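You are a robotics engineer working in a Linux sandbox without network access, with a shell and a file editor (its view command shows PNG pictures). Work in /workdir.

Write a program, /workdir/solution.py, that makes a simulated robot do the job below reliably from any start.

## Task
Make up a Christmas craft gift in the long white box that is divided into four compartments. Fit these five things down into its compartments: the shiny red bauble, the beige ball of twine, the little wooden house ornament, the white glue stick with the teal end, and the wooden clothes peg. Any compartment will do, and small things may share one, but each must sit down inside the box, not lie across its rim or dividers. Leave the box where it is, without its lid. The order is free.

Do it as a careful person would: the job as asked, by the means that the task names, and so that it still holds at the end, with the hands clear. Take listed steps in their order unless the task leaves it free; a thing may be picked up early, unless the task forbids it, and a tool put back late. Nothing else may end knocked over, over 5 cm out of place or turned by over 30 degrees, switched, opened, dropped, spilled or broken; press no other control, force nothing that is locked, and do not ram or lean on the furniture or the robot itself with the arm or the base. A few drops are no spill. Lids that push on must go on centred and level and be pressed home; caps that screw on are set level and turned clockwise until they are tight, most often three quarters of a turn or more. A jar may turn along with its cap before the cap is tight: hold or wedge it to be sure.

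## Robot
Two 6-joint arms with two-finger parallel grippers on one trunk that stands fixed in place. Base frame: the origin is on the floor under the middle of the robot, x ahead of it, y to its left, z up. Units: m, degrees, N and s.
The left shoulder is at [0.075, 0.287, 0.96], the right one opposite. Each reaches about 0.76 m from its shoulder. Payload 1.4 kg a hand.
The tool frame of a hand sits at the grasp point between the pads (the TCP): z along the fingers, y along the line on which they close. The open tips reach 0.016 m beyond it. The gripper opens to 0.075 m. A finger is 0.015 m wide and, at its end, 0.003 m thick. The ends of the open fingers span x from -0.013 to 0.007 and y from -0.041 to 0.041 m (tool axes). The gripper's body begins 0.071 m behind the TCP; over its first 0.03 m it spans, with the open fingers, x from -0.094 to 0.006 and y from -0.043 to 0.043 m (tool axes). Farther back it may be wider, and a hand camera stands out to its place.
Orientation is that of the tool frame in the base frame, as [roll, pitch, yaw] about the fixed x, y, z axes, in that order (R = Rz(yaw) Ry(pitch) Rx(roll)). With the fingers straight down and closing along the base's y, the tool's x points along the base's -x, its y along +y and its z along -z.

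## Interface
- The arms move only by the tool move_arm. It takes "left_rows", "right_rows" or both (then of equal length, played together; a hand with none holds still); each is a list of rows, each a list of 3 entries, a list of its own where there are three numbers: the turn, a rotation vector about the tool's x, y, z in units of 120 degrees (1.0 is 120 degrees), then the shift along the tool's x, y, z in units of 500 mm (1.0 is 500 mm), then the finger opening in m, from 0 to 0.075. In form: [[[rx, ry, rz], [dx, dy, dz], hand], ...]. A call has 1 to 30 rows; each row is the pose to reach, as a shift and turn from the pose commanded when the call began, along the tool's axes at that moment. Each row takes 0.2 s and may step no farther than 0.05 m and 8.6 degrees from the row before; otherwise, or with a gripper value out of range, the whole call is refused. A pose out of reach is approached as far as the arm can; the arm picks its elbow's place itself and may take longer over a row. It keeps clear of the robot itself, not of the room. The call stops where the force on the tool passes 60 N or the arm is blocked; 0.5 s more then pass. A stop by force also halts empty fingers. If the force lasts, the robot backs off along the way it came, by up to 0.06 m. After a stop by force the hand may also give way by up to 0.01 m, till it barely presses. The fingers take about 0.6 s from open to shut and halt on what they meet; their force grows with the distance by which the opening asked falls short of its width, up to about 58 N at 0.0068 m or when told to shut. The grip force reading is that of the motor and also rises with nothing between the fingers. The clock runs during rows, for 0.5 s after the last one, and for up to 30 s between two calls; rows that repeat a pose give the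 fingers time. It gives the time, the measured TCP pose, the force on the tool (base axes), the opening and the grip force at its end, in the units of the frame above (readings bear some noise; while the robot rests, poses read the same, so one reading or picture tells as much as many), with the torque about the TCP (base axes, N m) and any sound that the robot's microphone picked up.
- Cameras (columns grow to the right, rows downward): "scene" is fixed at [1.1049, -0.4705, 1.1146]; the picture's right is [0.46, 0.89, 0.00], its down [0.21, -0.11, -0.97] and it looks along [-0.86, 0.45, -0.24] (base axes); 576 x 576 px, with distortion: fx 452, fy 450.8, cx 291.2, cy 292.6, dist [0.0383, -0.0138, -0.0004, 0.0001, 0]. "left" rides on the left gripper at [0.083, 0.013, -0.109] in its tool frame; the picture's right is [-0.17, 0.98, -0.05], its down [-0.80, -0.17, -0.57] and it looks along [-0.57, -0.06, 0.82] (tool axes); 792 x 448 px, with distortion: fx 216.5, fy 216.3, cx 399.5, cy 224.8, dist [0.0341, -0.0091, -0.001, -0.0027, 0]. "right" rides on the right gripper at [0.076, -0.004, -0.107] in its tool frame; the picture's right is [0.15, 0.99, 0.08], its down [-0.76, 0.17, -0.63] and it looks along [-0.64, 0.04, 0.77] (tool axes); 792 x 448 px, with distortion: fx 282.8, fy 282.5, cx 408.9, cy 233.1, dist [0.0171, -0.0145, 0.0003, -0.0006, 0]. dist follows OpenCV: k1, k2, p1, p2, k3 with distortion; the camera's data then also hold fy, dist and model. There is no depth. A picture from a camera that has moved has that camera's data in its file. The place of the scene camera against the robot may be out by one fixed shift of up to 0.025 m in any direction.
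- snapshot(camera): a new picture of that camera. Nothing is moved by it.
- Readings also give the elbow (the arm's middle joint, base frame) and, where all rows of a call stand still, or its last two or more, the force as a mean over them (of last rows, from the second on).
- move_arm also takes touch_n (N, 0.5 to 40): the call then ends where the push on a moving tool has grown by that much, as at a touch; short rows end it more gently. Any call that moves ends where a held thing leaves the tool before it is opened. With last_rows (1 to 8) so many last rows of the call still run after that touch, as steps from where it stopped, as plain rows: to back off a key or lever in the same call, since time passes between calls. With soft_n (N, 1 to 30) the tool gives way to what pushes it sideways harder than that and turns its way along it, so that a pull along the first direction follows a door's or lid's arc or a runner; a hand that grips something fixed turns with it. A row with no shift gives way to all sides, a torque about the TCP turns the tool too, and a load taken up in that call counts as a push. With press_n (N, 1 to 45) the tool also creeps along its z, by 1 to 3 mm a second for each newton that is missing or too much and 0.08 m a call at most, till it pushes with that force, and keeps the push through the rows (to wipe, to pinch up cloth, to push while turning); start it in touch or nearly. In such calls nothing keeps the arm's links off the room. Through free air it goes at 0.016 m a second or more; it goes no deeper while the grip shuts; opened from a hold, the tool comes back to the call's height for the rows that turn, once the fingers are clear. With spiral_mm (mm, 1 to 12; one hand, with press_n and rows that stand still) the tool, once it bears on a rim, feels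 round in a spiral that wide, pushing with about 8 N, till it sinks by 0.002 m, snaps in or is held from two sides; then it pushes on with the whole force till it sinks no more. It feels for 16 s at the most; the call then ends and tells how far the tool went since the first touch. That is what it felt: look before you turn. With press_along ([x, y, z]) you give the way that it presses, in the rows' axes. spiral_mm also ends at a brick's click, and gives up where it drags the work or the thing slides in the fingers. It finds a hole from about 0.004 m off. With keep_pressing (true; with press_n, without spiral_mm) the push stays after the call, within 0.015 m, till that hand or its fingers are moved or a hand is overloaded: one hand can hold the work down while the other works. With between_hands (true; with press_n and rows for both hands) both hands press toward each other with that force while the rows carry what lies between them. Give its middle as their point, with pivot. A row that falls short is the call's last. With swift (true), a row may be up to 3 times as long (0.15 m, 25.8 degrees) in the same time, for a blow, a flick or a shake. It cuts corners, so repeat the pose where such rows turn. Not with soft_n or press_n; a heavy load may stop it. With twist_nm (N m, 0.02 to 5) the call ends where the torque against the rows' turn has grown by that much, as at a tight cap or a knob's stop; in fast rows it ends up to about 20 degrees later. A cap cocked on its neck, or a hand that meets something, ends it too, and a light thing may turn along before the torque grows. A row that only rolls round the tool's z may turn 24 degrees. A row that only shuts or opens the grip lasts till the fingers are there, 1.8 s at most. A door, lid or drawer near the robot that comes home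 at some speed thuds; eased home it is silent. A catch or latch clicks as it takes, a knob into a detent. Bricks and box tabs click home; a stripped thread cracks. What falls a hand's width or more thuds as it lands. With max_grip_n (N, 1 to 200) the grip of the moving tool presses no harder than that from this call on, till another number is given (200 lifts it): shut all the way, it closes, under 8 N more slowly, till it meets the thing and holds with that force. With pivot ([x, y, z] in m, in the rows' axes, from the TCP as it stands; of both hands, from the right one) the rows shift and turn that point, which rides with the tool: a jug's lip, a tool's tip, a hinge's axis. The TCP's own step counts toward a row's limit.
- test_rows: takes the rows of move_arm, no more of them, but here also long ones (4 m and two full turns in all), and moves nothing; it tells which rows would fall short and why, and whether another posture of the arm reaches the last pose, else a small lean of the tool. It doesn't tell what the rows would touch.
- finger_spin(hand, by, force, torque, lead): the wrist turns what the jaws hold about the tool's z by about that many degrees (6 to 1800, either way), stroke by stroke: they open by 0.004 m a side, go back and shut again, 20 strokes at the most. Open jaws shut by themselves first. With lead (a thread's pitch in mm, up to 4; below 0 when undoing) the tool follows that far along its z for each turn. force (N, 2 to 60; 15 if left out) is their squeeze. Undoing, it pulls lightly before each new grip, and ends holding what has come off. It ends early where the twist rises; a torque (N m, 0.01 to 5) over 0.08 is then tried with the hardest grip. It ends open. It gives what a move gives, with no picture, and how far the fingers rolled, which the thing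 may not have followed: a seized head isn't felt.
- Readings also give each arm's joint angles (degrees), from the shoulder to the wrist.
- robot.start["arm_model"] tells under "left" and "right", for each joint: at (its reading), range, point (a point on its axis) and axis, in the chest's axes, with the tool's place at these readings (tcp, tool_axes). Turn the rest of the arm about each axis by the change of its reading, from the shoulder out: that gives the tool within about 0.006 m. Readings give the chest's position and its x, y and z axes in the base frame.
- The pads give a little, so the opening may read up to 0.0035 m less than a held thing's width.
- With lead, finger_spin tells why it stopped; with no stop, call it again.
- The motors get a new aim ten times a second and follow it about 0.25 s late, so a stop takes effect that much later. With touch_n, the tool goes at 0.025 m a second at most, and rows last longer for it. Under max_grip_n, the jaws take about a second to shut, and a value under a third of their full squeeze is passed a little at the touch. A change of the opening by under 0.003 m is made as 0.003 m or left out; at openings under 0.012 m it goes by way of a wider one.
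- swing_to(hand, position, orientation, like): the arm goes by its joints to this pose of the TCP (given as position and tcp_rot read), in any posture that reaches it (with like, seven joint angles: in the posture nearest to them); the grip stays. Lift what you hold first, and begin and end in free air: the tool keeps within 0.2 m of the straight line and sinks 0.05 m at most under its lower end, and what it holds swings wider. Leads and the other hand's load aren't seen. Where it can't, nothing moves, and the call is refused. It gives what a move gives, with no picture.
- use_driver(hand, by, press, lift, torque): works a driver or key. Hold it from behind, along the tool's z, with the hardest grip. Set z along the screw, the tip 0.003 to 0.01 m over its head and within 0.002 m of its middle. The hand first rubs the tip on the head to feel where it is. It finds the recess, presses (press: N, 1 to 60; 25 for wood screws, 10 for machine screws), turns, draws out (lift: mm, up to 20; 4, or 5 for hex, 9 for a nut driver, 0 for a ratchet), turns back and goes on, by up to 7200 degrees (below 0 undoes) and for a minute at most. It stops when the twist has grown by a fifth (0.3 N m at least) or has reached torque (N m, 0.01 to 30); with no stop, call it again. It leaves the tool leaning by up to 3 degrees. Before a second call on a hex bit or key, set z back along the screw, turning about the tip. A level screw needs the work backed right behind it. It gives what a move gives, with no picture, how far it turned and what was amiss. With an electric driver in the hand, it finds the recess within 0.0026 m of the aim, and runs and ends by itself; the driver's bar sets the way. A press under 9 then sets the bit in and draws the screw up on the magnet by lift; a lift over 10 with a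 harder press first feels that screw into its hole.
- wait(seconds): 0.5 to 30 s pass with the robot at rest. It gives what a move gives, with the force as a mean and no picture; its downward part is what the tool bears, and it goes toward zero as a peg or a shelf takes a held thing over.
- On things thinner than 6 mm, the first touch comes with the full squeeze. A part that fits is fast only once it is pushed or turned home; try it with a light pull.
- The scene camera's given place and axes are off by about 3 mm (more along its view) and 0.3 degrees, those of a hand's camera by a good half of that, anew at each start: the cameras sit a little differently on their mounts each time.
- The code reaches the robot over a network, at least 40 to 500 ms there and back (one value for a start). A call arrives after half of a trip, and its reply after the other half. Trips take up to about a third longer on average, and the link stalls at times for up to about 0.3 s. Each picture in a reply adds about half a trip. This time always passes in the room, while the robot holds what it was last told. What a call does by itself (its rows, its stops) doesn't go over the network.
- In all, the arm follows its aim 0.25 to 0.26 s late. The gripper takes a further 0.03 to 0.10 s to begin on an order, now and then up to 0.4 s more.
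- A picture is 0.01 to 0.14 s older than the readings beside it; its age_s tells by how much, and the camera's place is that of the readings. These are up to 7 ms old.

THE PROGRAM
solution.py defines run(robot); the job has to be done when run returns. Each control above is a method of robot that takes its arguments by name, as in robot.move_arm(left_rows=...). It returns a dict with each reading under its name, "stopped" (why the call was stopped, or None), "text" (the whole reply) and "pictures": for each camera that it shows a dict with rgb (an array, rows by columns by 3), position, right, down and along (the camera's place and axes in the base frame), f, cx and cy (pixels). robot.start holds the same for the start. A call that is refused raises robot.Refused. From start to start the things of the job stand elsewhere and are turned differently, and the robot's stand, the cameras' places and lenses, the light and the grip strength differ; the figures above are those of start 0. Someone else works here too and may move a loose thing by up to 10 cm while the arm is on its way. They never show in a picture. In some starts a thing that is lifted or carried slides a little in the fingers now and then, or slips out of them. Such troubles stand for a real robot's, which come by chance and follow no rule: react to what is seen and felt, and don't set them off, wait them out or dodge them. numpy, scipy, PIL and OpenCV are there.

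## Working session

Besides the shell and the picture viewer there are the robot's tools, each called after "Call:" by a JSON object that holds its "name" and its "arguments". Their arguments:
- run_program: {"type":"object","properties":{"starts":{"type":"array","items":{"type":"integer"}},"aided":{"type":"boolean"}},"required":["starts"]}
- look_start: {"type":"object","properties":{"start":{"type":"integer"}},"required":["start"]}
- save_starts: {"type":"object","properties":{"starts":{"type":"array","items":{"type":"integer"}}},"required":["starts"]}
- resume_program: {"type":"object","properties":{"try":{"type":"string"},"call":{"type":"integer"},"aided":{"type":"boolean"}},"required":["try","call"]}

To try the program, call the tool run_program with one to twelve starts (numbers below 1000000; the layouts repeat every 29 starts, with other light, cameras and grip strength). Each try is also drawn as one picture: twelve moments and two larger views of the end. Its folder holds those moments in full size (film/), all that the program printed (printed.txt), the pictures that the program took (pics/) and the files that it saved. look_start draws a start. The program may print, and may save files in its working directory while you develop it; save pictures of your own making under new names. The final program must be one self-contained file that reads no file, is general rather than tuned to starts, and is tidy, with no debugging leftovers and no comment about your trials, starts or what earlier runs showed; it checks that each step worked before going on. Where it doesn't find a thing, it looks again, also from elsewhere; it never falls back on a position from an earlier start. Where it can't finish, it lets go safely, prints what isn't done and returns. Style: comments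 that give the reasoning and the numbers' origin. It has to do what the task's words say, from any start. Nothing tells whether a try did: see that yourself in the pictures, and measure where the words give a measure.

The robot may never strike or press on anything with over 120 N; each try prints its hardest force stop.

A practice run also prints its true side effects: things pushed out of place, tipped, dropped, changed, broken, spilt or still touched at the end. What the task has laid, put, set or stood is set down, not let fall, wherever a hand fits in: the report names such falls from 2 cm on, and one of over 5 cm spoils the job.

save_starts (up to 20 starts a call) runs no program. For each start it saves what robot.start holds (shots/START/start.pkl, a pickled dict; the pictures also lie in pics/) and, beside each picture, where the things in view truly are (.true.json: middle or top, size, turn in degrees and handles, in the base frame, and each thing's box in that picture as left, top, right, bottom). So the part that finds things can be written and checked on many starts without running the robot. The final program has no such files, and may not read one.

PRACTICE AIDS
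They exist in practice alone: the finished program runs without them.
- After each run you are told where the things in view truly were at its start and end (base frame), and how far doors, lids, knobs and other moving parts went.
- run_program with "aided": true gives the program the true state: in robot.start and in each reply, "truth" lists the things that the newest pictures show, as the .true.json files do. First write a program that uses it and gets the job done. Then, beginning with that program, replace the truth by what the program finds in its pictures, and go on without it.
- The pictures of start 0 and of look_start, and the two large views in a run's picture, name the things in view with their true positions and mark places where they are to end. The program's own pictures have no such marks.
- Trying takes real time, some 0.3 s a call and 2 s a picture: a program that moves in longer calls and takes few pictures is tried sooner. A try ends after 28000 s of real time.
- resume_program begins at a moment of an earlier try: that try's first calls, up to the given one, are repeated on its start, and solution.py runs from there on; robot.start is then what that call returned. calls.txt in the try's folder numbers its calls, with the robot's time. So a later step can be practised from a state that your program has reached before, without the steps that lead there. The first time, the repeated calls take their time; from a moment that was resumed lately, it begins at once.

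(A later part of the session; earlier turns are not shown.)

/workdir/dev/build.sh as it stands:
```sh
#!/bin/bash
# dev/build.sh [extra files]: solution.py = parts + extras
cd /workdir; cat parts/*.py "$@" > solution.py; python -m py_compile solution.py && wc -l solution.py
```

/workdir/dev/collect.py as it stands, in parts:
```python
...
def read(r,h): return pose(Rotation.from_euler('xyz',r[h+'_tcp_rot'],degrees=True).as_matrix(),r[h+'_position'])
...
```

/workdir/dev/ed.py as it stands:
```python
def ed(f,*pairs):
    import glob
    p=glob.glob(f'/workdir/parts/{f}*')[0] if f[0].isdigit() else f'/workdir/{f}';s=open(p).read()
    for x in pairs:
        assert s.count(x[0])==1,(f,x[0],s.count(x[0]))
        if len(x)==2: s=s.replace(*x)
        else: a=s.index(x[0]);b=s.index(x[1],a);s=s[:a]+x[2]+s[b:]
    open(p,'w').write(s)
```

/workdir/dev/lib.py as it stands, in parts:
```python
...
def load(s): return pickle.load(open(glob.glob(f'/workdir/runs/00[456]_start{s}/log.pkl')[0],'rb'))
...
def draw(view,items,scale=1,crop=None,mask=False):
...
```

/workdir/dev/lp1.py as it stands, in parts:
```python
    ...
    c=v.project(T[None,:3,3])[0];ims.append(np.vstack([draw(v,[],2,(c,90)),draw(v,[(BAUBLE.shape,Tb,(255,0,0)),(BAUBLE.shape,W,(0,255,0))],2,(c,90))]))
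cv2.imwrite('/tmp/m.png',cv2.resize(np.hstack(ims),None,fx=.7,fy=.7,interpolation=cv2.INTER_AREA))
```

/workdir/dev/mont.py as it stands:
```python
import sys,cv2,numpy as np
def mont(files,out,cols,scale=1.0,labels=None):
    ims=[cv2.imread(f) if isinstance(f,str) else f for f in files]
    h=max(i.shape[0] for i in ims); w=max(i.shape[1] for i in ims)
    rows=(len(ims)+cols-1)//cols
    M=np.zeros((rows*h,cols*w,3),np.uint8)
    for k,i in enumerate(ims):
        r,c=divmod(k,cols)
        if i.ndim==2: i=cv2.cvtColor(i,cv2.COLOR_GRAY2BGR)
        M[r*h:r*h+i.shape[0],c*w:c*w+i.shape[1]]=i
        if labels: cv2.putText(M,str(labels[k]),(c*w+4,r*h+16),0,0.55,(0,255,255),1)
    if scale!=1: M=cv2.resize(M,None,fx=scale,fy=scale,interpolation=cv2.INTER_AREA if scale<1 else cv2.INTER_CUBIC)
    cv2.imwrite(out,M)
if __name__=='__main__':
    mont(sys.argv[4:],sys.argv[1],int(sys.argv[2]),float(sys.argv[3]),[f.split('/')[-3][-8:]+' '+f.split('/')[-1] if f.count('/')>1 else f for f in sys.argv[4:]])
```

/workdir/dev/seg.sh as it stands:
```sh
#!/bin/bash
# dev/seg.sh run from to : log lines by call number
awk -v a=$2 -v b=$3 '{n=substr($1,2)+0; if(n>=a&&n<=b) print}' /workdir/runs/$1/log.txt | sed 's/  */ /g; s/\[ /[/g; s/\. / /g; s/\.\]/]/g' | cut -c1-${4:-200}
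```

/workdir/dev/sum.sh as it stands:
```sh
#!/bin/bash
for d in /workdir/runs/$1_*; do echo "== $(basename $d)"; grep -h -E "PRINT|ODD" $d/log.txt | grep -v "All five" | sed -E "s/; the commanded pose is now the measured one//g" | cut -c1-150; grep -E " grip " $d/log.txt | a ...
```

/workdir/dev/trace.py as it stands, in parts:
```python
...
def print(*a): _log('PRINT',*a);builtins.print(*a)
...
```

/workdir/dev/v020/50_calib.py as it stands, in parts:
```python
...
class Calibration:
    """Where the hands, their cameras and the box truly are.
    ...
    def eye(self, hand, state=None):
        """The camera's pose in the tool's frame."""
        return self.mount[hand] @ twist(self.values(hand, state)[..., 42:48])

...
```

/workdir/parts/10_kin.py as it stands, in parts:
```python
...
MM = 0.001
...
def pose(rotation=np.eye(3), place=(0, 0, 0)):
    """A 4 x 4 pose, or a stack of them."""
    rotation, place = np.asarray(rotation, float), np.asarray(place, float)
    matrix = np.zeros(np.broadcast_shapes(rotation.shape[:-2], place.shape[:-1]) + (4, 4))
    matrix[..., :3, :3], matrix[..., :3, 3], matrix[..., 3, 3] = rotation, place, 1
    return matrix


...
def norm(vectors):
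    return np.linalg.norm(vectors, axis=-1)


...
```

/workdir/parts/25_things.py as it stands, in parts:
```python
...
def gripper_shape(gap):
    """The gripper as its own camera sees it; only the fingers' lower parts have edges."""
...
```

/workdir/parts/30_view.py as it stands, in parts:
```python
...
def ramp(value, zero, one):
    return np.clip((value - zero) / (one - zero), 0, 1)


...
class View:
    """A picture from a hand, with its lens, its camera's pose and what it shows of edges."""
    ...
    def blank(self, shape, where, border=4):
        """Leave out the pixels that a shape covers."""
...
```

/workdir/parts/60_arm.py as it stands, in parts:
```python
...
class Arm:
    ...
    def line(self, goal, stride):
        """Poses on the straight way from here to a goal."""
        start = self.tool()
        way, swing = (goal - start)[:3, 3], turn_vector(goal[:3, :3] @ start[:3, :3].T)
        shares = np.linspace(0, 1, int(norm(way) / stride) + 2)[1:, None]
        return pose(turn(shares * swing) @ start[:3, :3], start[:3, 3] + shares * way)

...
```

```bash
cd /workdir/dev && cat > col3.py <<'E'
from lib import *
import json,re
def logs_of(v):
    logs=np.log(cv2.GaussianBlur(v.rgb.astype(np.float32),(0,0),.8)+4);red,blue=logs[...,0]-logs[...,1],logs[...,2]-logs[...,1];light=logs.mean(-1)
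    t=v.usable>0;t&=light>np.percentile(light[t],25);t&=red-blue>np.median((red-blue)[t])
    return red-np.median(red[t]),blue-np.median(blue[t])
F=gripper_shape(.075);out=[]
for d in sorted(glob.glob('/workdir/runs/0[12]*/rec.pkl'))[int(sys.argv[1])::2]:
    d=os.path.dirname(d)
    if not os.path.exists(d+'/log.txt'): continue
    rec=pickle.load(open(d+'/rec.pkl','rb'));L=open(d+'/log.txt').read();cal=Calibration(rec[0])
    for n_,name,sg,thr in ('bauble','red bauble',1,.22),('glue','glue stick',-1,.36):
        for n in sorted({int(x) for x in re.findall(r'find %s \[(\d+)\]'%name,L)})[:5]:
            (h,p),=rec[n]['pictures'].items();v=View(p);v.pose=cal.eye(h);v.blank(F,pose());r,b=logs_of(v)
            m=cv2.morphologyEx(np.uint8((sg*r>thr)&(v.usable>0)&(v.rgb.max(-1)>50)),cv2.MORPH_OPEN,np.ones((5,5)));k,lab,st,c=cv2.connectedComponentsWithStats(m)
            if k<2: print('none',d,n_,n);continue
            sc=[(sg*r[lab==i]-thr).mean()*min(st[i,4],800) for i in range(1,k)];i=1+np.argmax(sc)
            out.append((n_,d[14:],n,np.median(r[lab==i]),np.median(b[lab==i]),draw(v,[],1,(c[i],50))))
pickle.dump(out,open(f'/tmp/colr{sys.argv[1]}.pkl','wb'))
E
(python col3.py 0 & python col3.py 1; wait) 2>&1 | tail -20; python - <<'E'
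from lib import *
D=sum([pickle.load(open(f'/tmp/colr{i}.pkl','rb')) for i in (0,1)],[])
im=np.full((500,1400,3),255,np.uint8);f=lambda r,b:(int(700+r*550),int(330-b*550))
for x in np.arange(-1.2,1.21,.2): cv2.line(im,f(x,-1),f(x,1),(220,)*3);cv2.putText(im,'%.1f'%x,f(x,-.28),0,.4,0)
for x in np.arange(-.2,.61,.2): cv2.line(im,f(-2,x),f(2,x),(220,)*3);cv2.putText(im,'%.1f'%x,f(0,x),0,.4,0)
for n,run,k,r,b,c in D: cv2.circle(im,f(r,b),3,(255,0,0) if run.endswith('101') else (0,0,200) if n=='bauble' else (150,150,0),-1)
rows=[]
for n,key in ('bauble',lambda d:d[4]),('bauble',lambda d:d[3]),('glue',lambda d:d[4]),('glue',lambda d:-d[3]):
    E=sorted([d for d in D if d[0]==n],key=key)[:14]
    for d in E: cv2.putText(d[5],f'{d[1][9:]}:{d[2]}',(2,12),0,.4,(0,255,255))
    rows.append(np.hstack([d[5] for d in E]))
cv2.imwrite('/tmp/m.png',np.vstack([im]+rows))
E
```

```text
none /workdir/runs/015_start17 glue 106
none /workdir/runs/015_start17 glue 112
```

View /tmp/m.png

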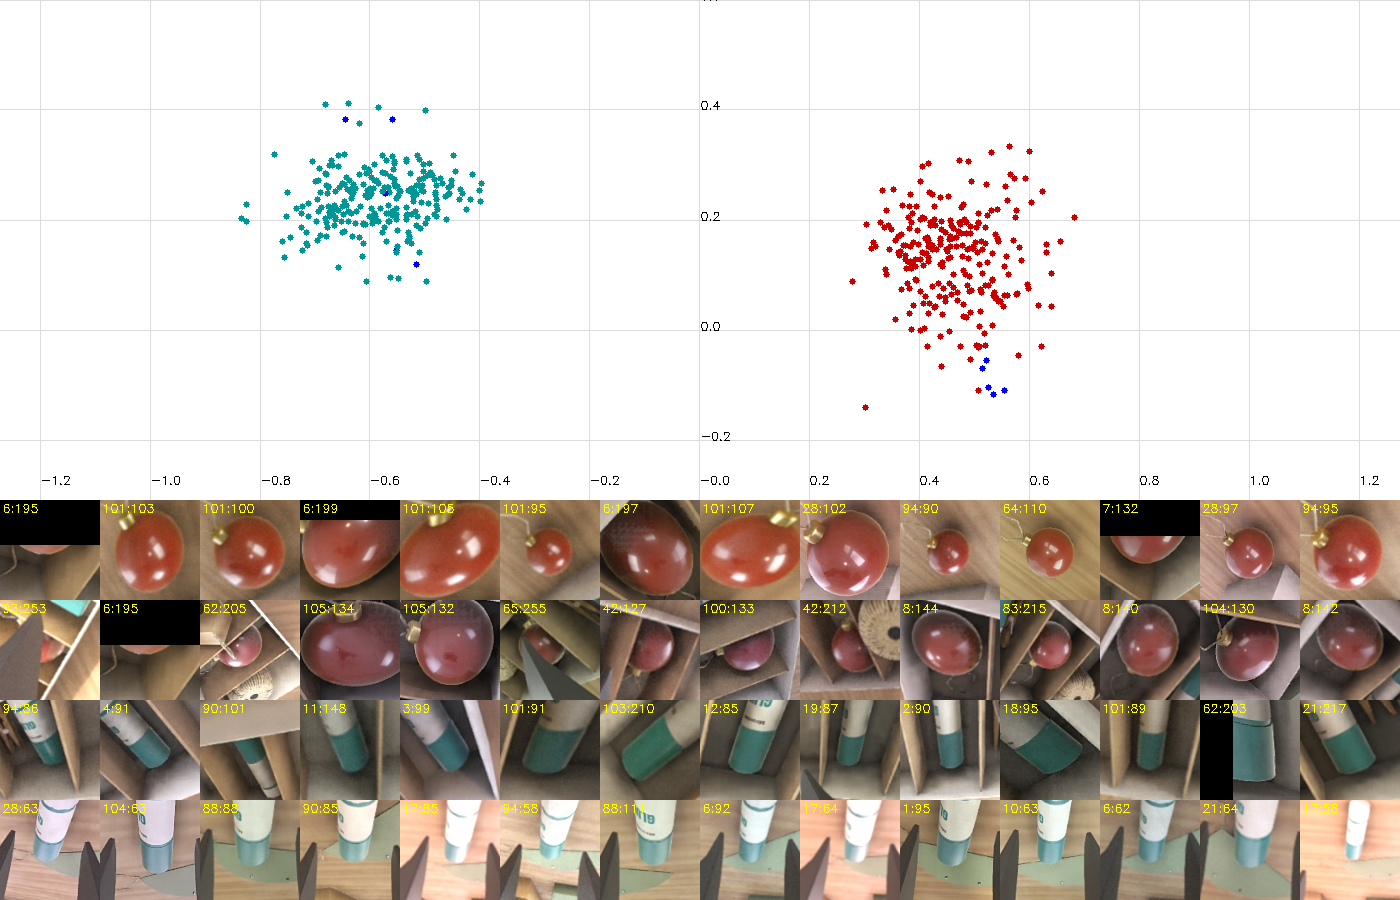

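```bash
cd /workdir/dev && cat t_cand.py; echo ----; cat mk_cand.py; ls cand
```

```text
from lib import *
def data(names):
    for f in sorted(glob.glob('/workdir/dev/cand/*.pkl')):
        P,O=pickle.load(open(f,'rb'));V={}
        for nm,ids,box,tr,cs in O:
            if nm not in names: continue
            for k in ids:
                if k not in V: V[k]=View(P[k][0]);V[k].pose,V[k].usable=P[k][1:];V[k].n=k
            yield os.path.basename(f)[:-4].replace('_start','/'),nm,[V[k] for k in ids],box,tr,cs
def report(names,score,show=None):
    R={};ims=[]
    for run,nm,vs,box,tr,cs in data(names):
        th=TH[nm];oth=[(BOX,box)];S=np.array([(1 if b<=0 else .85)*score(vs,th,w,oth) for b,w in cs]);d=np.array([norm((w-tr[nm])[:2,3]) for b,w in cs]);found=np.array([b>=0 for b,w in cs])
        lim=.035 if nm=='bauble' else .02
        t=S[d<lim].max(initial=0);tf=S[(d<lim)&found].max(initial=0);f=S[d>.035].max(initial=0);kind='S' if len(vs)>1 else 'B' if slot_at((inverse(box)@tr[nm])[:3,3]) is not None else 'C'
        R.setdefault((nm,kind),[]).append((t,tf,f))
        if show and show(t,tf,f):
            for w,col in (cs[np.argmax(S*(d<lim)+1e-6*~found)][1],(0,255,0)),(cs[np.argmax(S*(d>.035))][1],(0,0,255)):
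                v=max(vs,key=lambda v:score([v],th,w,oth));im=draw(v,[(th.shape,w,col)],1,(v.project(w[None,:3,3])[0],80));cv2.putText(im,f'{run} {v.n}{kind} {t if col[1] else f:.2f}',(2,12),0,.4,(255,255,0));ims.append(im)
    for k,v in sorted(R.items()):
        v=np.array(v);print(k,len(v),'true',np.sort(v[:,0])[:6],'med %.2f'%np.median(v[:,0]),'found',np.sort(v[:,1])[:4],'false',np.sort(v[:,2])[::-1][:6])
    if ims: mont(ims[:60],'/tmp/m.png',10)
if __name__=='__main__':
    report(sys.argv[1].split(','),likeness,lambda t,tf,f:tf<float(sys.argv[2]) or f>float(sys.argv[3]))
----
from replay import *
import re
NAME={'red bauble':'bauble','ball of twine':'twine','wooden house':'house','glue stick':'glue','clothes peg':'peg'}
os.makedirs('/workdir/dev/cand',exist_ok=True)
for run in sys.argv[1:]:
  try:
    V,cal,R=views(run);OUT=[];ks=sorted(V)
    if 'truth' not in R.start: continue
    def truth_at(n):
        t={t['name']:t for t in R.start['truth']}
        for k in ks:
            if k<=n:t.update(V[k].truth)
        B=boxpose(t[LONG['box']])
        if B[:3,0]@V[n].box[:3,0]<0: B=B@pose(about(2,np.pi))
        o={}
        for nm in TH:
            T=V[n].box@inverse(B)@tpose2(t[LONG[nm]],nm,B[2,3]);o[nm]=shifted(T,UP*.004*(slot_at((inverse(V[n].box)@T)[:3,3]) is not None))
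        return o
    jobs=[(nm,ks[:6],None) for nm in TH]
    jobs+=sorted({(NAME[m.group(1)],(int(m.group(2)),),3*CELL) for m in re.finditer(r'find ([a-z ]+) \[(\d+)\]',open(f'/workdir/runs/{run}/log.txt').read()) if int(m.group(2)) in V})
    cnt=Counter()
    for nm,ids,reach in jobs:
        cnt[nm]+=1
        if cnt[nm]>6: continue
        th=TH[nm];vs=[V[k] for k in ids];box=vs[-1].box;tr=truth_at(ids[-1])
        class C:
            def box(s): return box
        sc=Scene(C());oth=[(BOX,box)];cs=[]
        if reach: sc.note(th,tr[nm])
        for b,(odds,poses) in enumerate(sc.candidates(th,vs,reach,oth)):
            cs+=[(b,refined(vs,th,w,oth)) for w in poses]
            if nm!='house' or b>=(4 if reach else 1): break
        cs.append((-1,refined(vs,th,tr[nm],oth)))
        OUT.append((nm,ids,box,tr,cs))
    pickle.dump(({k:(R.rec[k]['pictures'][v.hand],v.pose,v.usable) for k,v in V.items()},OUT),open(f'/workdir/dev/cand/{run}.pkl','wb'));print(run,len(OUT),flush=True)
  except Exception as e: print(run,repr(e),flush=True)
011_start1.pkl
011_start2.pkl
012_start11.pkl
012_start15.pkl
012_start18.pkl
012_start3.pkl
012_start4.pkl
012_start6.pkl
012_start7.pkl
014_start12.pkl
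014_start14.pkl
014_start25.pkl
014_start9.pkl
```

```bash
cd /workdir/dev && (python t_cand.py bauble,glue 0 9 > /tmp/before.txt &) ; sleep 8; python - <<'E'
from ed import ed
ed('30',('''                "red": ramp(red, 0.15, 0.32) * ramp(blue, -0.08, 0.05),
                "teal": ramp(-red, 0.3, 0.47) * ramp(blue, 0.06, 0.18),
''','''                # Brown is redder than the table, too, but short of blue by as much.
                "red": ramp(red, 0.13, 0.27) * ramp(red + blue, 0.05, 0.25),
                "teal": ramp(-red, 0.28, 0.43) * ramp(blue - red, 0.38, 0.55),
'''))
E
python t_cand.py bauble,glue 0.6 0.45; sleep 3; echo before; cat /tmp/before.txt
```

```text
('bauble', 'B') 17 true [0.04 0.19 0.21 0.22 0.23 0.28] med 0.72 found [0.04 0.19 0.21 0.22] false [1.03 1.   0.98 0.95 0.93 0.86]
('bauble', 'C') 30 true [0.06 0.16 0.19 0.77 0.79 0.81] med 0.95 found [0.06 0.16 0.19 0.77] false [0.93 0.86 0.71 0.27 0.27 0.22]
('bauble', 'S') 13 true [0.7  0.78 0.78 0.79 0.82 0.91] med 0.92 found [0.7  0.78 0.78 0.79] false [0.1  0.09 0.05 0.05 0.04 0.04]
('glue', 'B') 16 true [0.23 0.47 0.65 0.73 0.78 0.84] med 0.87 found [0.23 0.47 0.65 0.73] false [0.65 0.55 0.55 0.53 0.51 0.5 ]
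('glue', 'C') 32 true [0.87 1.03 1.09 1.09 1.1  1.1 ] med 1.18 found [0.87 1.03 1.04 1.09] false [0.68 0.58 0.58 0.57 0.54 0.54]
('glue', 'S') 13 true [0.92 0.92 1.02 1.04 1.06 1.07] med 1.08 found [0.85 0.92 1.02 1.04] false [0.52 0.45 0.33 0.31 0.31 0.31]
before
('bauble', 'B') 17 true [0.04 0.19 0.2  0.21 0.22 0.28] med 0.68 found [0.04 0.19 0.2  0.21] false [1.01 1.   0.98 0.95 0.93 0.83]
('bauble', 'C') 30 true [0.06 0.13 0.19 0.77 0.77 0.81] med 0.93 found [0.06 0.13 0.19 0.77] false [0.93 0.86 0.71 0.27 0.27 0.22]
('bauble', 'S') 13 true [0.7  0.75 0.75 0.77 0.79 0.86] med 0.90 found [0.7  0.75 0.75 0.77] false [0.1  0.05 0.05 0.04 0.04 0.04]
('glue', 'B') 16 true [0.23 0.47 0.58 0.65 0.78 0.84] med 0.87 found [0.23 0.47 0.58 0.65] false [0.65 0.55 0.55 0.53 0.51 0.5 ]
('glue', 'C') 32 true [0.87 1.03 1.09 1.09 1.1  1.1 ] med 1.18 found [0.87 1.03 1.04 1.09] false [0.68 0.58 0.58 0.57 0.54 0.52]
('glue', 'S') 13 true [0.92 0.92 1.02 1.04 1.06 1.07] med 1.08 found [0.85 0.92 1.02 1.04] false [0.52 0.45 0.33 0.31 0.31 0.31]
```

```bash
cd /workdir && dev/seg.sh 021_start105 137 158 190 | grep -v "pic "; echo; grep "box in pic" runs/021_start102/log.txt | awk '{$2="";$3="";$4="";$5="";$6="";print}' | cut -c1-70 | awk 'NR>8' | paste - - | cut -c1-150
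```

```text
[137 300s] mv r at [18.5 270.3 129.2] err [-0.4 0.2 -1.9] F [1.8, 2.0, -0.8] gap 74.8 trim [0.7 -0.7 1.1] j3 80
[138 300s] find ball of twine [138] (0.02, 0.45) -> 1.03 [118 285.1 29.4] rpy[-0 -0 -48] 0s
[138 300s] find ball of twine [138] (0.02, 0.45) -> 1.02 [118.6 285.2 29.2] rpy[-0 -0 -49] 0s
[138 300s] revise 0s R2 risk 1.5 pick tilt 45 cant 0 lean 45 sk[-0 -0] grasp [-4.5 -0 4.2] place tilt 39 cant 7 lean 39 spot [33.5 8.8 38.7] rpy[-1 9 -51] room 0 1
[139 302s] mv r at [112.7 284.6 132.7] err [0.2 -0 1.7] F [-7.5, -10.5, -1.6] gap 74.8 trim [0.7 -0.7 1.1] j3 33
[140 303s] mv r at [114.5 283.7 112.5] err [1.9 -1 1.3] F [-8.9, -12.6, -0.5] gap 74.8 trim [0.7 -0.7 1.1] j3 32
[141 304s] mv r at [112.9 283.7 86.8] err [0.4 -1 -2.8] F [5.5, 7.2, 1.1] gap 74.8 trim [-0.1 -0.9 0.2] j3 27
[141 304s] lower (0.022,) miss [-1 0.4 2.8]
[142 304s] find ball of twine [142] (0.02, 0.45) -> 0.80 [116.9 287.4 28.7] rpy[-0 -0 -43] 0s
[142 304s] find ball of twine [138, 142] (0.02, 0.45) -> 0.92 [118.8 287.7 28.5] rpy[-0 0 -45] 0s
[142 304s] revise 0s R2 risk 1.4 pick tilt 45 cant 0 lean 45 sk[-0 -0] grasp [-4.5 0 4.2] place tilt 39 cant 6 lean 38 spot [33.5 8.9 38.7] rpy[-1 9 -47] room 0 1
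[143 305s] mv r at [112.7 285.2 87.9] err [0.1 -1.8 -1 ] F [3.9, 6.9, 0.8] gap 74.8 trim [-0.5 -0.8 1.9] j3 26
[143 305s] lower (0.022,) miss [-1.4 1.2 1 ]
[144 306s] mv r at [112.5 285.7 87.5] err [-0.1 -1.4 -1.3] F [-2.5, -3.0, 0.4] gap 74.8 trim [-1.1 -0.3 2.5] j3 27
[145 307s] mv r at [111.7 286.7 84.8] err [-0.9 -0.3 -4.1] F [3.2, 3.1, 0.8] gap 74.8 trim [-1.4 0.1 2.5] j3 27
[146 308s] mv r at [106.5 286.2 58.8] err [-5.3 -0.5 -16.5] F [-5.5, -8.1, -1.1] gap 74.8 trim [-1.3 0.4 2.5] j3 31
[147 309s] mv r at [115.3 286.1 74.8] err [3.3 -0.7 8.9] F [-7.4, -10.9, 0.5] gap 74.8 trim [0.1 2 8 ] j3 26
[148 310s] mv r at [109.3 287.2 60.3] err [-2.7 0.4 -5.7] F [7.1, 9.4, -1.8] gap 74.8 trim [-1.1 1.3 2.6] j3 31
[149 310s] mv r at [112.3 288.5 59.2] err [0.1 1.6 2.6] F [-9.0, -13.0, 1.0] gap 74.8 trim [-0.3 1.9 6.1] j3 32
[150 311s] mv r at [113.2 287.7 51.1] err [0.9 0.8 4 ] F [3.8, 6.5, 1.3] gap 74.8 trim [0.1 1.4 4.5] j3 33
[151 312s] mv r at [111.9 288.7 31.5] err [-0.6 1.7 -6.2] F [7.7, 11.6, -1.6] gap 74.8 trim [0 0.9 2.1] j3 36
[152 313s] mv r at [110.2 286.2 24 ] err [-2.5 -0.8 -4.2] F [-2.8, -2.9, 0.7] gap 74.8 trim [0.7 0.6 5.9] j3 37
[152 313s] lower () miss [1.1 2.2 4.5]
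[152 313s] PRINT The ball of twine: the fingers did not get down beside it.
[153 315s] mv r at [110.8 287.8 72.6] err [0.7 1.7 3.6] F [1.5, 2.3, -1.5] gap 74.8 trim [1.1 1.4 8 ] j3 31
[154 316s] mv r at [113 289.8 137.9] err [2.2 1.9 6.7] F [7.9, 10.4, 0.4] gap 74.8 trim [1.1 1.4 8 ] j3 28
[155 318s] mv r at [20 278.4 150.2] err [1.4 1.8 4.4] F [9.3, 12.4, 2.2] gap 74.8 trim [1.1 1.4 8 ] j3 51
[156 318s] find ball of twine [156] (0.042, 0.75) -> 1.19 [119.4 285.8 30.4] rpy[-0 0 -48] 0s
[156 318s] PLAN 2.1 R2 risk 1.3 pick tilt 45 cant 0 lean 45 sk[0 -0] grasp [-4.6 0 4.1] place tilt 38 cant 6 lean 38 spot [33.5 7.9 38.9] rpy[-2 9 -46] room 0 2
[156 318s] PLAN 2.1 L3 risk 0.8 pick tilt 47 cant -0 lean 47 sk[-0 0] grasp [-3.9 -0.3 19.3] place tilt 39 cant -2 lean 39 spot [104.5 7.7 35.8] rpy[2 -8 102] room 13 3
[157 328s] mv r at [16.4 280.2 136.7] err [2.1 -0.1 5.7] F [5.8, 8.0, 1.3] gap 74.8 trim [1.1 1.4 8 ] j3 80
[158 328s] find ball of twine [158] (0.02, 0.45) -> 1.02 [118.9 285.7 31.2] rpy[-0 0 -46] 0s
[158 328s] find ball of twine [158] (0.02, 0.45) -> 1.01 [118.9 285.7 31.2] rpy[-0 0 -46] 0s
[158 328s] revise 0s R2 risk 1.4 pick tilt 45 cant 0 lean 45 sk[0 -0] grasp [-4.6 0 4.1] place tilt 38 cant 6 lean 38 spot [33.5 7.9 38.9] rpy[-2 9 -44] room 0 2

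[21      True 0.43 seen 0.25 [572.5 -54.8 762.8] 15.9	[28      None 0.10 seen 0.16 [572.5 -54.8 762.8] 15.9
[39      True 0.48 seen 0.89 [572.6 -54.7 762.7] 15.9	[54      True 0.44 seen 0.93 [572.6 -55.6 762.7] 16.0
[56      True 0.49 seen 0.52 [572.2 -55. 762.8] 16.0	[63      True 0.54 seen 0.31 [572.5 -55.6 762. ] 16.0
[75      True 0.47 seen 0.82 [571.7 -55.6 761.7] 15.9	[91      True 0.48 seen 0.89 [571.8 -55.9 761.7] 15.8
[93      True 0.46 seen 0.76 [571.4 -56.5 761.2] 15.7	[95      True 0.49 seen 0.89 [571.6 -56.5 761.1] 15.7
[101      True 0.53 seen 0.79 [571.6 -56.5 760.9] 15.7	[115      True 0.46 seen 0.45 [571.7 -56.2 761.2] 15.8
[129      True 0.47 seen 0.48 [572.6 -56.2 761.2] 15.7	[146      True 0.49 seen 0.96 [576.8 -55.8 761.2] 21.6
[149      None 0.07 seen 0.18 [576.8 -55.8 761.2] 21.6	[153      None -0.08 seen 0.08 [576.8 -55.8 761.2] 21.6
[170      True 0.45 seen 0.56 [578.7 -60.6 759.5] 22.5	[185      True 0.41 seen 0.69 [577.6 -60.6 759.8] 22.6
[187      True 0.39 seen 0.99 [577.8 -60.6 761.3] 22.8	[194      True 0.36 seen 0.43 [578.2 -61. 761.4] 22.8
[212      True 0.53 seen 0.48 [577.7 -61.4 761.2] 22.8	[231      True 0.44 seen 0.51 [579.5 -60.9 761.3] 22.9
[233      True 0.37 seen 0.81 [578.8 -60.1 761.6] 22.8	
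```

```bash
cd /workdir/dev && python - <<'E'
from ed import ed
ed('80',('        if norm(short) > 5 * MM:\n','        if max(norm(short[:2]), -short[2]) > 5 * MM:\n'))
E
cd /workdir && dev/build.sh dev/trace.py
```

```text
1980 solution.py
```

Call:
{"name": "run_program", "arguments": {"starts": [106,107,108,109,110,111]}}

```text
start 106: the program ran to its end; ended at 448 s after 236 calls; force stops 0; side effects: none; picture: runs/024_start106/film.png
truly, at the start (base frame, m): boxed bauble middle [0.457, -0.238, 0.785], turned -85.0 degrees; divided bauble box middle [0.569, -0.074, 0.787], turned 6.0 degrees; ball of twine middle [0.358, 0.184, 0.784], turned 171.0 degrees; wooden house ornament middle [0.619, 0.135, 0.8], turned -61.0 degrees; glue stick middle [0.595, -0.233, 0.766], turned -66.0 degrees; clothes peg middle [0.386, -0.262, 0.759], turned -21.0 degrees; right table drawer middle [0.569, -0.244, 0.648], slid to 0.0 (shut 0.0, open 0.32)
truly, at the end (base frame, m): boxed bauble middle [0.604, -0.059, 0.799], turned 18.0 degrees; divided bauble box middle [0.565, -0.068, 0.787], turned 5.0 degrees; ball of twine middle [0.664, -0.055, 0.788], turned 164.0 degrees; wooden house ornament middle [0.476, -0.07, 0.804], turned -55.0 degrees; glue stick middle [0.535, -0.067, 0.77], turned 5.0 degrees; clothes peg middle [0.452, -0.076, 0.763], turned 94.0 degrees
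truly, parts that move: right table drawer slides from 0 (shut) to 320 (open) mm: 0 at the start, 0 to 0 on the way, 0 at the end; left table drawer slides from 0 (shut) to 320 (open) mm: 0 at the start, 0 to 0 on the way, 0 at the end; green fold-out ornament cover turns from 0 (shut) to 355 (open) degrees: -0 at the start, -0 to -0 on the way, -0 at the end; brown fold-out ornament cover turns from 0 (shut) to 355 (open) degrees: 354.6 at the start, 354.6 to 354.6 on the way, 354.6 at the end
All five things sit in the box's compartments.

start 107: the program ran to its end; ended at 448 s after 219 calls; force stops 0; side effects: none; picture: runs/024_start107/film.png
truly, at the start (base frame, m): boxed bauble middle [0.5, -0.254, 0.8], turned -87.0 degrees; divided bauble box middle [0.557, 0.016, 0.802], turned 153.0 degrees; ball of twine middle [0.424, 0.255, 0.798], turned 98.0 degrees; wooden house ornament middle [0.535, 0.304, 0.815], turned -27.0 degrees; glue stick middle [0.646, -0.256, 0.781], turned -104.0 degrees; clothes peg middle [0.558, -0.184, 0.774], turned 108.0 degrees
truly, at the end (base frame, m): boxed bauble middle [0.642, -0.03, 0.8], turned 140.0 degrees; divided bauble box middle [0.556, 0.013, 0.802], turned 155.0 degrees; ball of twine middle [0.582, -0.013, 0.802], turned 149.0 degrees; wooden house ornament middle [0.521, 0.041, 0.819], turned -87.0 degrees; glue stick middle [0.46, 0.061, 0.785], turned -20.0 degrees; clothes peg middle [0.533, 0.006, 0.778], turned -117.0 degrees
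truly, parts that move: left table drawer slides from 0 (shut) to 320 (open) mm: 0 at the start, 0 to 0 on the way, 0 at the end; right table drawer slides from 0 (shut) to 320 (open) mm: 0 at the start, 0 to 0 on the way, 0 at the end; green fold-out ornament cover turns from 0 (shut) to 355 (open) degrees: -0 at the start, -0 to -0 on the way, -0 at the end
All five things sit in the box's compartments.

start 108: the program ran to its end; ended at 453 s after 230 calls; force stops 0; side effects: none; picture: runs/024_start108/film.png
truly, at the start (base frame, m): boxed bauble middle [0.48, -0.217, 0.792], turned -84.0 degrees; divided bauble box middle [0.58, -0.002, 0.793], turned -162.0 degrees; ball of twine middle [0.509, 0.194, 0.79], turned -135.0 degrees; wooden house ornament middle [0.622, 0.238, 0.806], turned -11.0 degrees; glue stick middle [0.633, -0.214, 0.772], turned -80.0 degrees; clothes peg middle [0.407, -0.087, 0.765], turned -71.0 degrees
truly, at the end (base frame, m): boxed bauble middle [0.486, -0.029, 0.784], turned 93.0 degrees; divided bauble box middle [0.58, 0.0, 0.793], turned -163.0 degrees; ball of twine middle [0.616, -0.008, 0.794], turned -46.0 degrees; wooden house ornament middle [0.685, 0.055, 0.81], turned -37.0 degrees; glue stick middle [0.554, -0.012, 0.777], turned 21.0 degrees; clothes peg middle [0.571, 0.0, 0.769], turned 109.0 degrees
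truly, parts that move: left table drawer slides from 0 (shut) to 320 (open) mm: 0 at the start, 0 to 0 on the way, 0 at the end; right table drawer slides from 0 (shut) to 320 (open) mm: 0 at the start, 0 to 0 on the way, 0 at the end; green fold-out ornament cover turns from 0 (shut) to 355 (open) degrees: -0 at the start, -0 to -0 on the way, -0 at the end; brown fold-out ornament cover turns from 0 (shut) to 355 (open) degrees: 354.7 at the start, 354.7 to 354.7 on the way, 354.7 at the end
All five things sit in the box's compartments.

start 109: the program ran to its end; ended at 600 s after 372 calls; force stops 0; side effects: none; picture: runs/024_start109/film.png
truly, at the start (base frame, m): boxed bauble middle [0.378, -0.296, 0.792], turned -96.0 degrees; divided bauble box middle [0.498, -0.091, 0.793], turned 21.0 degrees; ball of twine middle [0.528, 0.137, 0.79], turned 40.0 degrees; wooden house ornament middle [0.554, 0.269, 0.807], turned 106.0 degrees; glue stick middle [0.52, -0.322, 0.773], turned -84.0 degrees; clothes peg middle [0.316, -0.313, 0.766], turned -87.0 degrees; green fold-out ornament cover middle [0.6, -0.329, 0.763], turned to -0.0 degrees (shut 0.0, open 355.0); small green fold-out paper ornament middle [0.598, -0.353, 0.761], turned -134.0 degrees; right table drawer middle [0.486, -0.325, 0.654], slid to 0.0 (shut 0.0, open 0.32)
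truly, at the end (base frame, m): boxed bauble middle [0.601, -0.054, 0.791], turned 31.0 degrees; divided bauble box middle [0.508, -0.09, 0.793], turned 22.0 degrees; ball of twine middle [0.486, -0.119, 0.794], turned 152.0 degrees; wooden house ornament middle [0.399, -0.133, 0.815], turned 143.0 degrees; glue stick middle [0.545, -0.081, 0.777], turned -158.0 degrees; clothes peg middle [0.427, -0.121, 0.77], turned -66.0 degrees; small green fold-out paper ornament middle [0.598, -0.353, 0.761], turned -134.0 degrees; green fold-out ornament cover middle [0.6, -0.329, 0.763], turned to -0.0 degrees (shut 0.0, open 355.0)
truly, parts that move: green fold-out ornament cover turns from 0 (shut) to 355 (open) degrees: -0 at the start, -0 to -0 on the way, -0 at the end; right table drawer slides from 0 (shut) to 320 (open) mm: 0 at the start, 0 to 0 on the way, 0 at the end; left table drawer slides from 0 (shut) to 320 (open) mm: 0 at the start, 0 to 0 on the way, 0 at the end; brown fold-out ornament cover turns from 0 (shut) to 355 (open) degrees: 354.7 at the start, 354.7 to 354.7 on the way, 354.7 at the end
The ball of twine: it did not go down into its compartment.
All five things sit in the box's compartments.

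start 110: the program ran to its end; ended at 431 s after 218 calls; force stops 0; side effects: none; picture: runs/024_start110/film.png
truly, at the start (base frame, m): boxed bauble middle [0.473, -0.219, 0.8], turned -87.0 degrees; divided bauble box middle [0.593, -0.023, 0.801], turned 31.0 degrees; ball of twine middle [0.386, 0.258, 0.798], turned 106.0 degrees; wooden house ornament middle [0.717, 0.207, 0.815], turned -148.0 degrees; glue stick middle [0.621, -0.227, 0.781], turned -95.0 degrees; clothes peg middle [0.406, -0.116, 0.773], turned -84.0 degrees
truly, at the end (base frame, m): boxed bauble middle [0.504, -0.076, 0.798], turned 47.0 degrees; divided bauble box middle [0.594, -0.022, 0.801], turned 31.0 degrees; ball of twine middle [0.617, 0.003, 0.802], turned 69.0 degrees; wooden house ornament middle [0.675, 0.047, 0.819], turned 157.0 degrees; glue stick middle [0.577, -0.042, 0.785], turned 30.0 degrees; clothes peg middle [0.577, -0.007, 0.777], turned 121.0 degrees
truly, parts that move: left table drawer slides from 0 (shut) to 320 (open) mm: 0 at the start, 0 to 0 on the way, 0 at the end; right table drawer slides from 0 (shut) to 320 (open) mm: 0 at the start, 0 to 0 on the way, 0 at the end; green fold-out ornament cover turns from 0 (shut) to 355 (open) degrees: -0 at the start, -0 to -0 on the way, -0 at the end; brown fold-out ornament cover turns from 0 (shut) to 355 (open) degrees: 354.7 at the start, 354.7 to 354.7 on the way, 354.7 at the end
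All five things sit in the box's compartments.

start 111: the program ran to its end; ended at 452 s after 250 calls; force stops 0; side effects: none; picture: runs/024_start111/film.png
truly, at the start (base frame, m): boxed bauble middle [0.469, -0.148, 0.791], turned -86.0 degrees; divided bauble box middle [0.611, 0.111, 0.793], turned 28.0 degrees; ball of twine middle [0.438, 0.409, 0.79], turned -8.0 degrees; wooden house ornament middle [0.489, 0.287, 0.806], turned -151.0 degrees; glue stick middle [0.616, -0.165, 0.772], turned -91.0 degrees; clothes peg middle [0.415, -0.043, 0.765], turned 157.0 degrees
truly, at the end (base frame, m): boxed bauble middle [0.592, 0.102, 0.789], turned 140.0 degrees; divided bauble box middle [0.623, 0.116, 0.793], turned 25.0 degrees; ball of twine middle [0.664, 0.108, 0.794], turned 32.0 degrees; wooden house ornament middle [0.715, 0.156, 0.81], turned -139.0 degrees; glue stick middle [0.543, 0.081, 0.776], turned -152.0 degrees; clothes peg middle [0.519, 0.075, 0.769], turned 122.0 degrees
truly, parts that move: left table drawer slides from 0 (shut) to 320 (open) mm: 0 at the start, 0 to 0 on the way, 0 at the end; green fold-out ornament cover turns from 0 (shut) to 355 (open) degrees: -0 at the start, -0 to -0 on the way, -0 at the end; right table drawer slides from 0 (shut) to 320 (open) mm: 0 at the start, 0 to 0 on the way, 0 at the end; brown fold-out ornament cover turns from 0 (shut) to 355 (open) degrees: 354.7 at the start, 354.7 to 354.7 on the way, 354.7 at the end
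All five things sit in the box's compartments.
```

```bash
cd /workdir && dev/sum.sh 024 | cut -c1-330 | grep -v "^0.0"; grep -E "find red|held red|revise" runs/024_start106/log.txt | sed 's/  */ /g' | awk '{n=substr($1,2)+0; if(n>95&&n<150||/find red/&&n>150)print}' | cut -c1-210; echo; grep -E "find wooden|find clothes|held wooden|revise" runs/024_start109/log.txt | sed 's/  */ /g' | tail -9 | cut -c1-210
```

```text
== 024_start106
100:stick:0.57 231:peg:0.13 233:peg:0.48 
== 024_start107
20:peg:0.25 216:stick:0.54 
== 024_start108
95:peg:0.58 225:peg:0.47 227:peg:0.32 
== 024_start109
[225 361s] PRINT The ball of twine: it did not go down into its compartment.
131:bauble:0.52 131:bauble:0.52 361:house:0.40 363:house:0.49 363:house:0.54 365:house:0.50 365:house:0.27 365:house:0.50 365:peg:0.61 367:peg:0.61 367:bauble:0.44 369:twine:0.17 
== 024_start110
90:peg:0.59 132:bauble:0.60 213:peg:0.00 215:peg:0.59 215:bauble:0.36 
== 024_start111
122:peg:0.55 124:peg:0.59 245:house:0.55 245:house:0.55 247:peg:0.35 
[104 250s] find red bauble [104] (0.02, 0.45) -> 1.01 [-128.7 -129.2 20.7] rpy[ -2. -11. -90.] 2s
[104 250s] find red bauble [104] (0.02, 0.45) -> 1.01 [-128.7 -129.2 20.7] rpy[ 6. -12. -91.] 2s
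[104 250s] revise 0s R2 risk 3.0 pick tilt 18 cant -11 lean -14 sk[ 0. -0.] grasp [-3.7 0. 7. ] place tilt 24 cant 14 lean 19 spot [33.5 20.9 41.4] rpy[ 48. -10. -78.] room 5 -1
[112 262s] find red bauble [112] (0.02, 0.45) -> 1.00 [-128.4 -130.3 20.7] rpy[ 8. -11. -90.] 2s
[112 262s] find red bauble [104, 112] (0.02, 0.45) -> 1.00 [-128.9 -129.1 21.8] rpy[ 6. -14. -91.] 4s
[112 262s] revise 0s R2 risk 3.1 pick tilt 18 cant -11 lean -14 sk[ 0. -0.] grasp [-3.7 -0. 7. ] place tilt 25 cant 14 lean 20 spot [33.5 20.8 41.4] rpy[ 50. -11. -79.] room 5 -1
[124 286s] held red bauble [ 35.4 10.5 111. ] rpy[ 50. -12. -79.] ray [ 9.1 -1.1 -4.1]
[124 286s] revise 1s R2 risk 5.4 pick tilt 18 cant -11 lean -14 sk[-0. -5.] grasp [-18.6 0.1 -4.9] place tilt 25 cant 11 lean 22 spot [33.6 21.5 50.4] rpy[ 50. -15. -66.] room 5 -1
[132 295s] held red bauble [ 32.7 18.3 117.1] rpy[ 51. -15. -66.] ray [ 9.3 0.8 -3.6]
[132 295s] revise 0s R2 risk 5.6 pick tilt 18 cant -11 lean -14 sk[-0. -5.] grasp [-18.4 0.2 -6.2] place tilt 25 cant 11 lean 22 spot [33.6 21.5 50.4] rpy[ 50. -15. -66.] room 5 -2
[153 317s] find red bauble [153] (0.042, 0.75) -> 0.82 [28.6 20.9 32.8] rpy[ 57. -39. -58.] 2s
[233 434s] find red bauble [233] (0.021, 0.75) -> 0.88 [28. 23.2 31.1] rpy[ 59. -36. -60.] 2s

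[363 538s] find wooden house [363] (0.042, 0.75) -> 0.49 [-109.7 2.2 42.9] rpy[ 7. 10. 89.] 5s
[363 538s] find wooden house [363] (0.126, 0.75) -> 0.54 [-109.7 2.2 42.9] rpy[ 7. 10. 89.] 9s
[365 554s] find wooden house [365] (0.042, 0.75) -> 0.65 [-109.7 2.2 42.9] rpy[ 7. 10. 89.] 5s
[365 554s] find wooden house [365] (0.126, 0.75) -> 0.64 [-109.7 2.2 42.9] rpy[ 7. 10. 89.] 8s
[365 554s] find wooden house [361, 363, 365] (0.168,) -> 0.50 [-109.7 2.2 42.9] rpy[ 7. 10. 89.] 31s
[365 554s] find wooden house [361] (0.02, 0.45) -> 0.27 [-109.7 2.2 42.9] rpy[ 7. 10. 89.] 4s
[365 554s] find wooden house [363] (0.02, 0.45) -> 0.50 [-117.9 -3.3 34.3] rpy[ 0. -0. 86.] 4s
[365 554s] find clothes peg [365] (0.021, 0.75) -> 0.61 [-86.8 3.5 8. ] rpy[ 0. 0. -88.] 2s
[367 586s] find clothes peg [367] (0.126, 0.75) -> 0.61 [-86.8 3.5 8. ] rpy[ 0. 0. -88.] 4s
```

```bash
cd /workdir && python dev/mont.py /tmp/m.png 2 0.62 runs/024_start106/h124.jpg runs/024_start106/f153.jpg runs/024_start109/f363.jpg runs/024_start109/f367.jpg; dev/seg.sh 024_start109 133 290 175 | grep -E "held|lower \(\)|in hand|grip|revise|box in"
```

```text
[133 248s] box in pic 133 True 0.46 seen 0.79 [488.7 -85.6 766.2] 21.5
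[136 263s] box in pic 136 True 0.51 seen 0.59 [497.9 -79.1 766 ] 22.3
[136 263s] revise 0s L1 risk 0.6 pick tilt 15 cant -0 lean 15 sk[-0 0] grasp [-5.2 0 2 ] place tilt 20 cant -16 lean 13 spot [-33.5 -12.3 37.7] rpy[4 15 105] room 2 5
[141 268s] box in pic 141 True 0.45 seen 0.25 [494.5 -78.6 768 ] 22.3
[141 268s] revise 0s L1 risk 0.6 pick tilt 15 cant 0 lean 15 sk[-0 0] grasp [-5.2 0 2 ] place tilt 20 cant -15 lean 12 spot [-33.5 -12.2 37.7] rpy[4 15 102] room 2 5
[148 274s] lower () miss [-0.2 0.3 -0.2]
[149 275s] grip 0.0 gap 60.7 31.1 at [113.6 204.2 29.4]
[156 287s] in hand pic 156 0.61 seen 1.00 moved [-1.4 0.2 2.4] [-1.3 -26.2 1.8]
[156 287s] box in pic 156 True 0.47 seen 0.40 [501.8 -79.2 768.4] 23.8
[156 287s] held ball of twine [-41.3 -8.2 111.8] rpy[-22 15 101] ray [7.6 -1.2 -6.4]
[156 287s] revise 1s L1 risk 1.2 pick tilt 11 cant -1 lean -11 sk[5 2] grasp [-6.4 0.2 4.5] place tilt 11 cant 3 lean -10 spot [-33.5 8.6 43.4] rpy[-1 -5 -87] room 2 2
[162 298s] in hand pic 162 0.77 seen 1.00 moved [0.4 0.2 -0.5] [0 0.1 -0.1]
[162 298s] box in pic 162 True 0.39 seen 0.53 [500.3 -78.7 767.6] 23.6
[162 298s] held ball of twine [-33 8.9 114.2] rpy[-1 -6 -86] ray [-4.4 -0.4 -9 ]
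[162 298s] revise 0s L1 risk 1.3 pick tilt 11 cant -1 lean -11 sk[5 2] grasp [-5.9 0.4 4 ] place tilt 11 cant 3 lean -10 spot [-33.5 8.6 43.4] rpy[-1 -5 -87] room 2 1
[174 309s] lower () miss [-0 0.8 -25.4]
[179 315s] in hand pic 179 0.76 seen 1.00 moved [0.1 -0 -0.4] [0.2 0.7 0.7]
[179 315s] box in pic 179 True 0.41 seen 0.56 [496.3 -81.3 767.4] 23.3
[179 315s] held ball of twine [-28.8 10 111 ] rpy[0 -6 -87] ray [-4.4 -0.4 -9 ]
[179 315s] revise 0s L1 risk 1.3 pick tilt 10 cant -1 lean -10 sk[5 2] grasp [-5.8 0.3 3.6] place tilt 10 cant 4 lean -10 spot [-33.5 8.6 43.4] rpy[-1 -5 -87] room 2 1
[192 327s] lower () miss [0.1 3.9 -35.5]
[199 334s] in hand pic 199 0.81 seen 1.00 moved [-0.1 0 0.1] [0.2 -0.1 0.5]
[199 334s] box in pic 199 True 0.39 seen 0.50 [495.1 -82.1 767.4] 23.2
[199 334s] held ball of twine [-33.7 8 111.8] rpy[-1 -7 -87] ray [-4.5 -0.5 -8.9]
[199 334s] revise 0s L1 risk 1.3 pick tilt 11 cant -1 lean -10 sk[5 2] grasp [-5.9 0.3 3.7] place tilt 10 cant 4 lean -10 spot [-33.5 8.6 43.4] rpy[-1 -5 -87] room 2 1
[209 342s] lower () miss [-3.4 -0.3 -27 ]
[215 349s] in hand pic 215 0.86 seen 1.00 moved [-0.9 0.2 0.5] [-0.1 -5.6 -0.3]
[215 349s] box in pic 215 True 0.40 seen 0.56 [496.2 -81.2 767.4] 23.4
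[215 349s] held ball of twine [-31.7 6.6 111.5] rpy[-6 -7 -87] ray [-4.5 -0.6 -8.9]
[215 349s] revise 1s L1 risk 1.4 pick tilt 16 cant -1 lean -16 sk[4 1] grasp [-6.8 0.5 4.2] place tilt 15 cant 1 lean -15 spot [-33.5 11.6 43.1] rpy[-1 -1 -87] room 2 0
[224 358s] lower () miss [1.8 4.8 -29.1]
[226 362s] grip 0.0 gap 60.3 30.3 at [-30.7 8.5 149.7]
[238 375s] lower () miss [0.5 -1.3 -0.7]
[239 376s] grip 68.3 gap 68.4 0.0 at [116.5 206.1 28.3]
[240 377s] grip 65.1 gap 65.5 0.0 at [115.7 206.6 28.3]
[244 383s] box in pic 244 True 0.48 seen 0.51 [490.2 -87.6 767 ] 22.7
[246 392s] box in pic 246 True 0.48 seen 0.63 [501.5 -80.6 767 ] 23.1
[246 392s] revise 0s L1 risk 0.6 pick tilt 15 cant -0 lean 15 sk[-0 -0] grasp [-4.9 0 3 ] place tilt 21 cant -16 lean 14 spot [-33.5 -12.2 37.7] rpy[4 15 104] room 2 5
[251 396s] box in pic 251 True 0.44 seen 0.28 [499.4 -80.7 767.9] 23.3
[251 396s] revise 0s L1 risk 0.6 pick tilt 15 cant 0 lean 15 sk[-0 -0] grasp [-4.9 -0 3 ] place tilt 20 cant -16 lean 13 spot [-33.5 -12.2 37.7] rpy[4 15 102] room 2 5
[259 403s] lower () miss [-1 0.1 -1.3]
[260 405s] grip 0.0 gap 60.7 31.4 at [117.6 201.4 30.4]
[268 417s] in hand pic 268 0.54 seen 1.00 moved [-1.3 1.9 0.8] [-1.3 4.2 -0.1]
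[268 417s] box in pic 268 True 0.46 seen 0.41 [499.1 -81.2 767.8] 23.3
[268 417s] held ball of twine [-29.5 -8.6 112.5] rpy[8 14 103] ray [7.8 -1.6 -6.1]
[268 417s] revise 0s L1 risk 0.6 pick tilt 19 cant -1 lean 19 sk[-0 -0] grasp [-5.9 1.9 5.1] place tilt 24 cant -17 lean 18 spot [-33.5 -12.2 37.7] rpy[4 15 102] room 2 4
[276 424s] lower () miss [12.4 9.5 -50.6]
[282 431s] in hand pic 282 0.53 seen 1.00 moved [-0.8 0.3 0.3] [-1.3 -0.5 0.3]
[282 431s] box in pic 282 True 0.47 seen 0.43 [497.9 -82.4 767.8] 23.2
[282 431s] held ball of twine [-31.8 -10.7 110.5] rpy[4 13 103] ray [8.1 -1.4 -5.7]
[282 431s] revise 0s L1 risk 0.6 pick tilt 19 cant -3 lean 19 sk[-0 -0] grasp [-6.7 2.1 5.4] place tilt 25 cant -18 lean 17 spot [-33.5 -12.2 37.7] rpy[4 15 102] room 2 4
```

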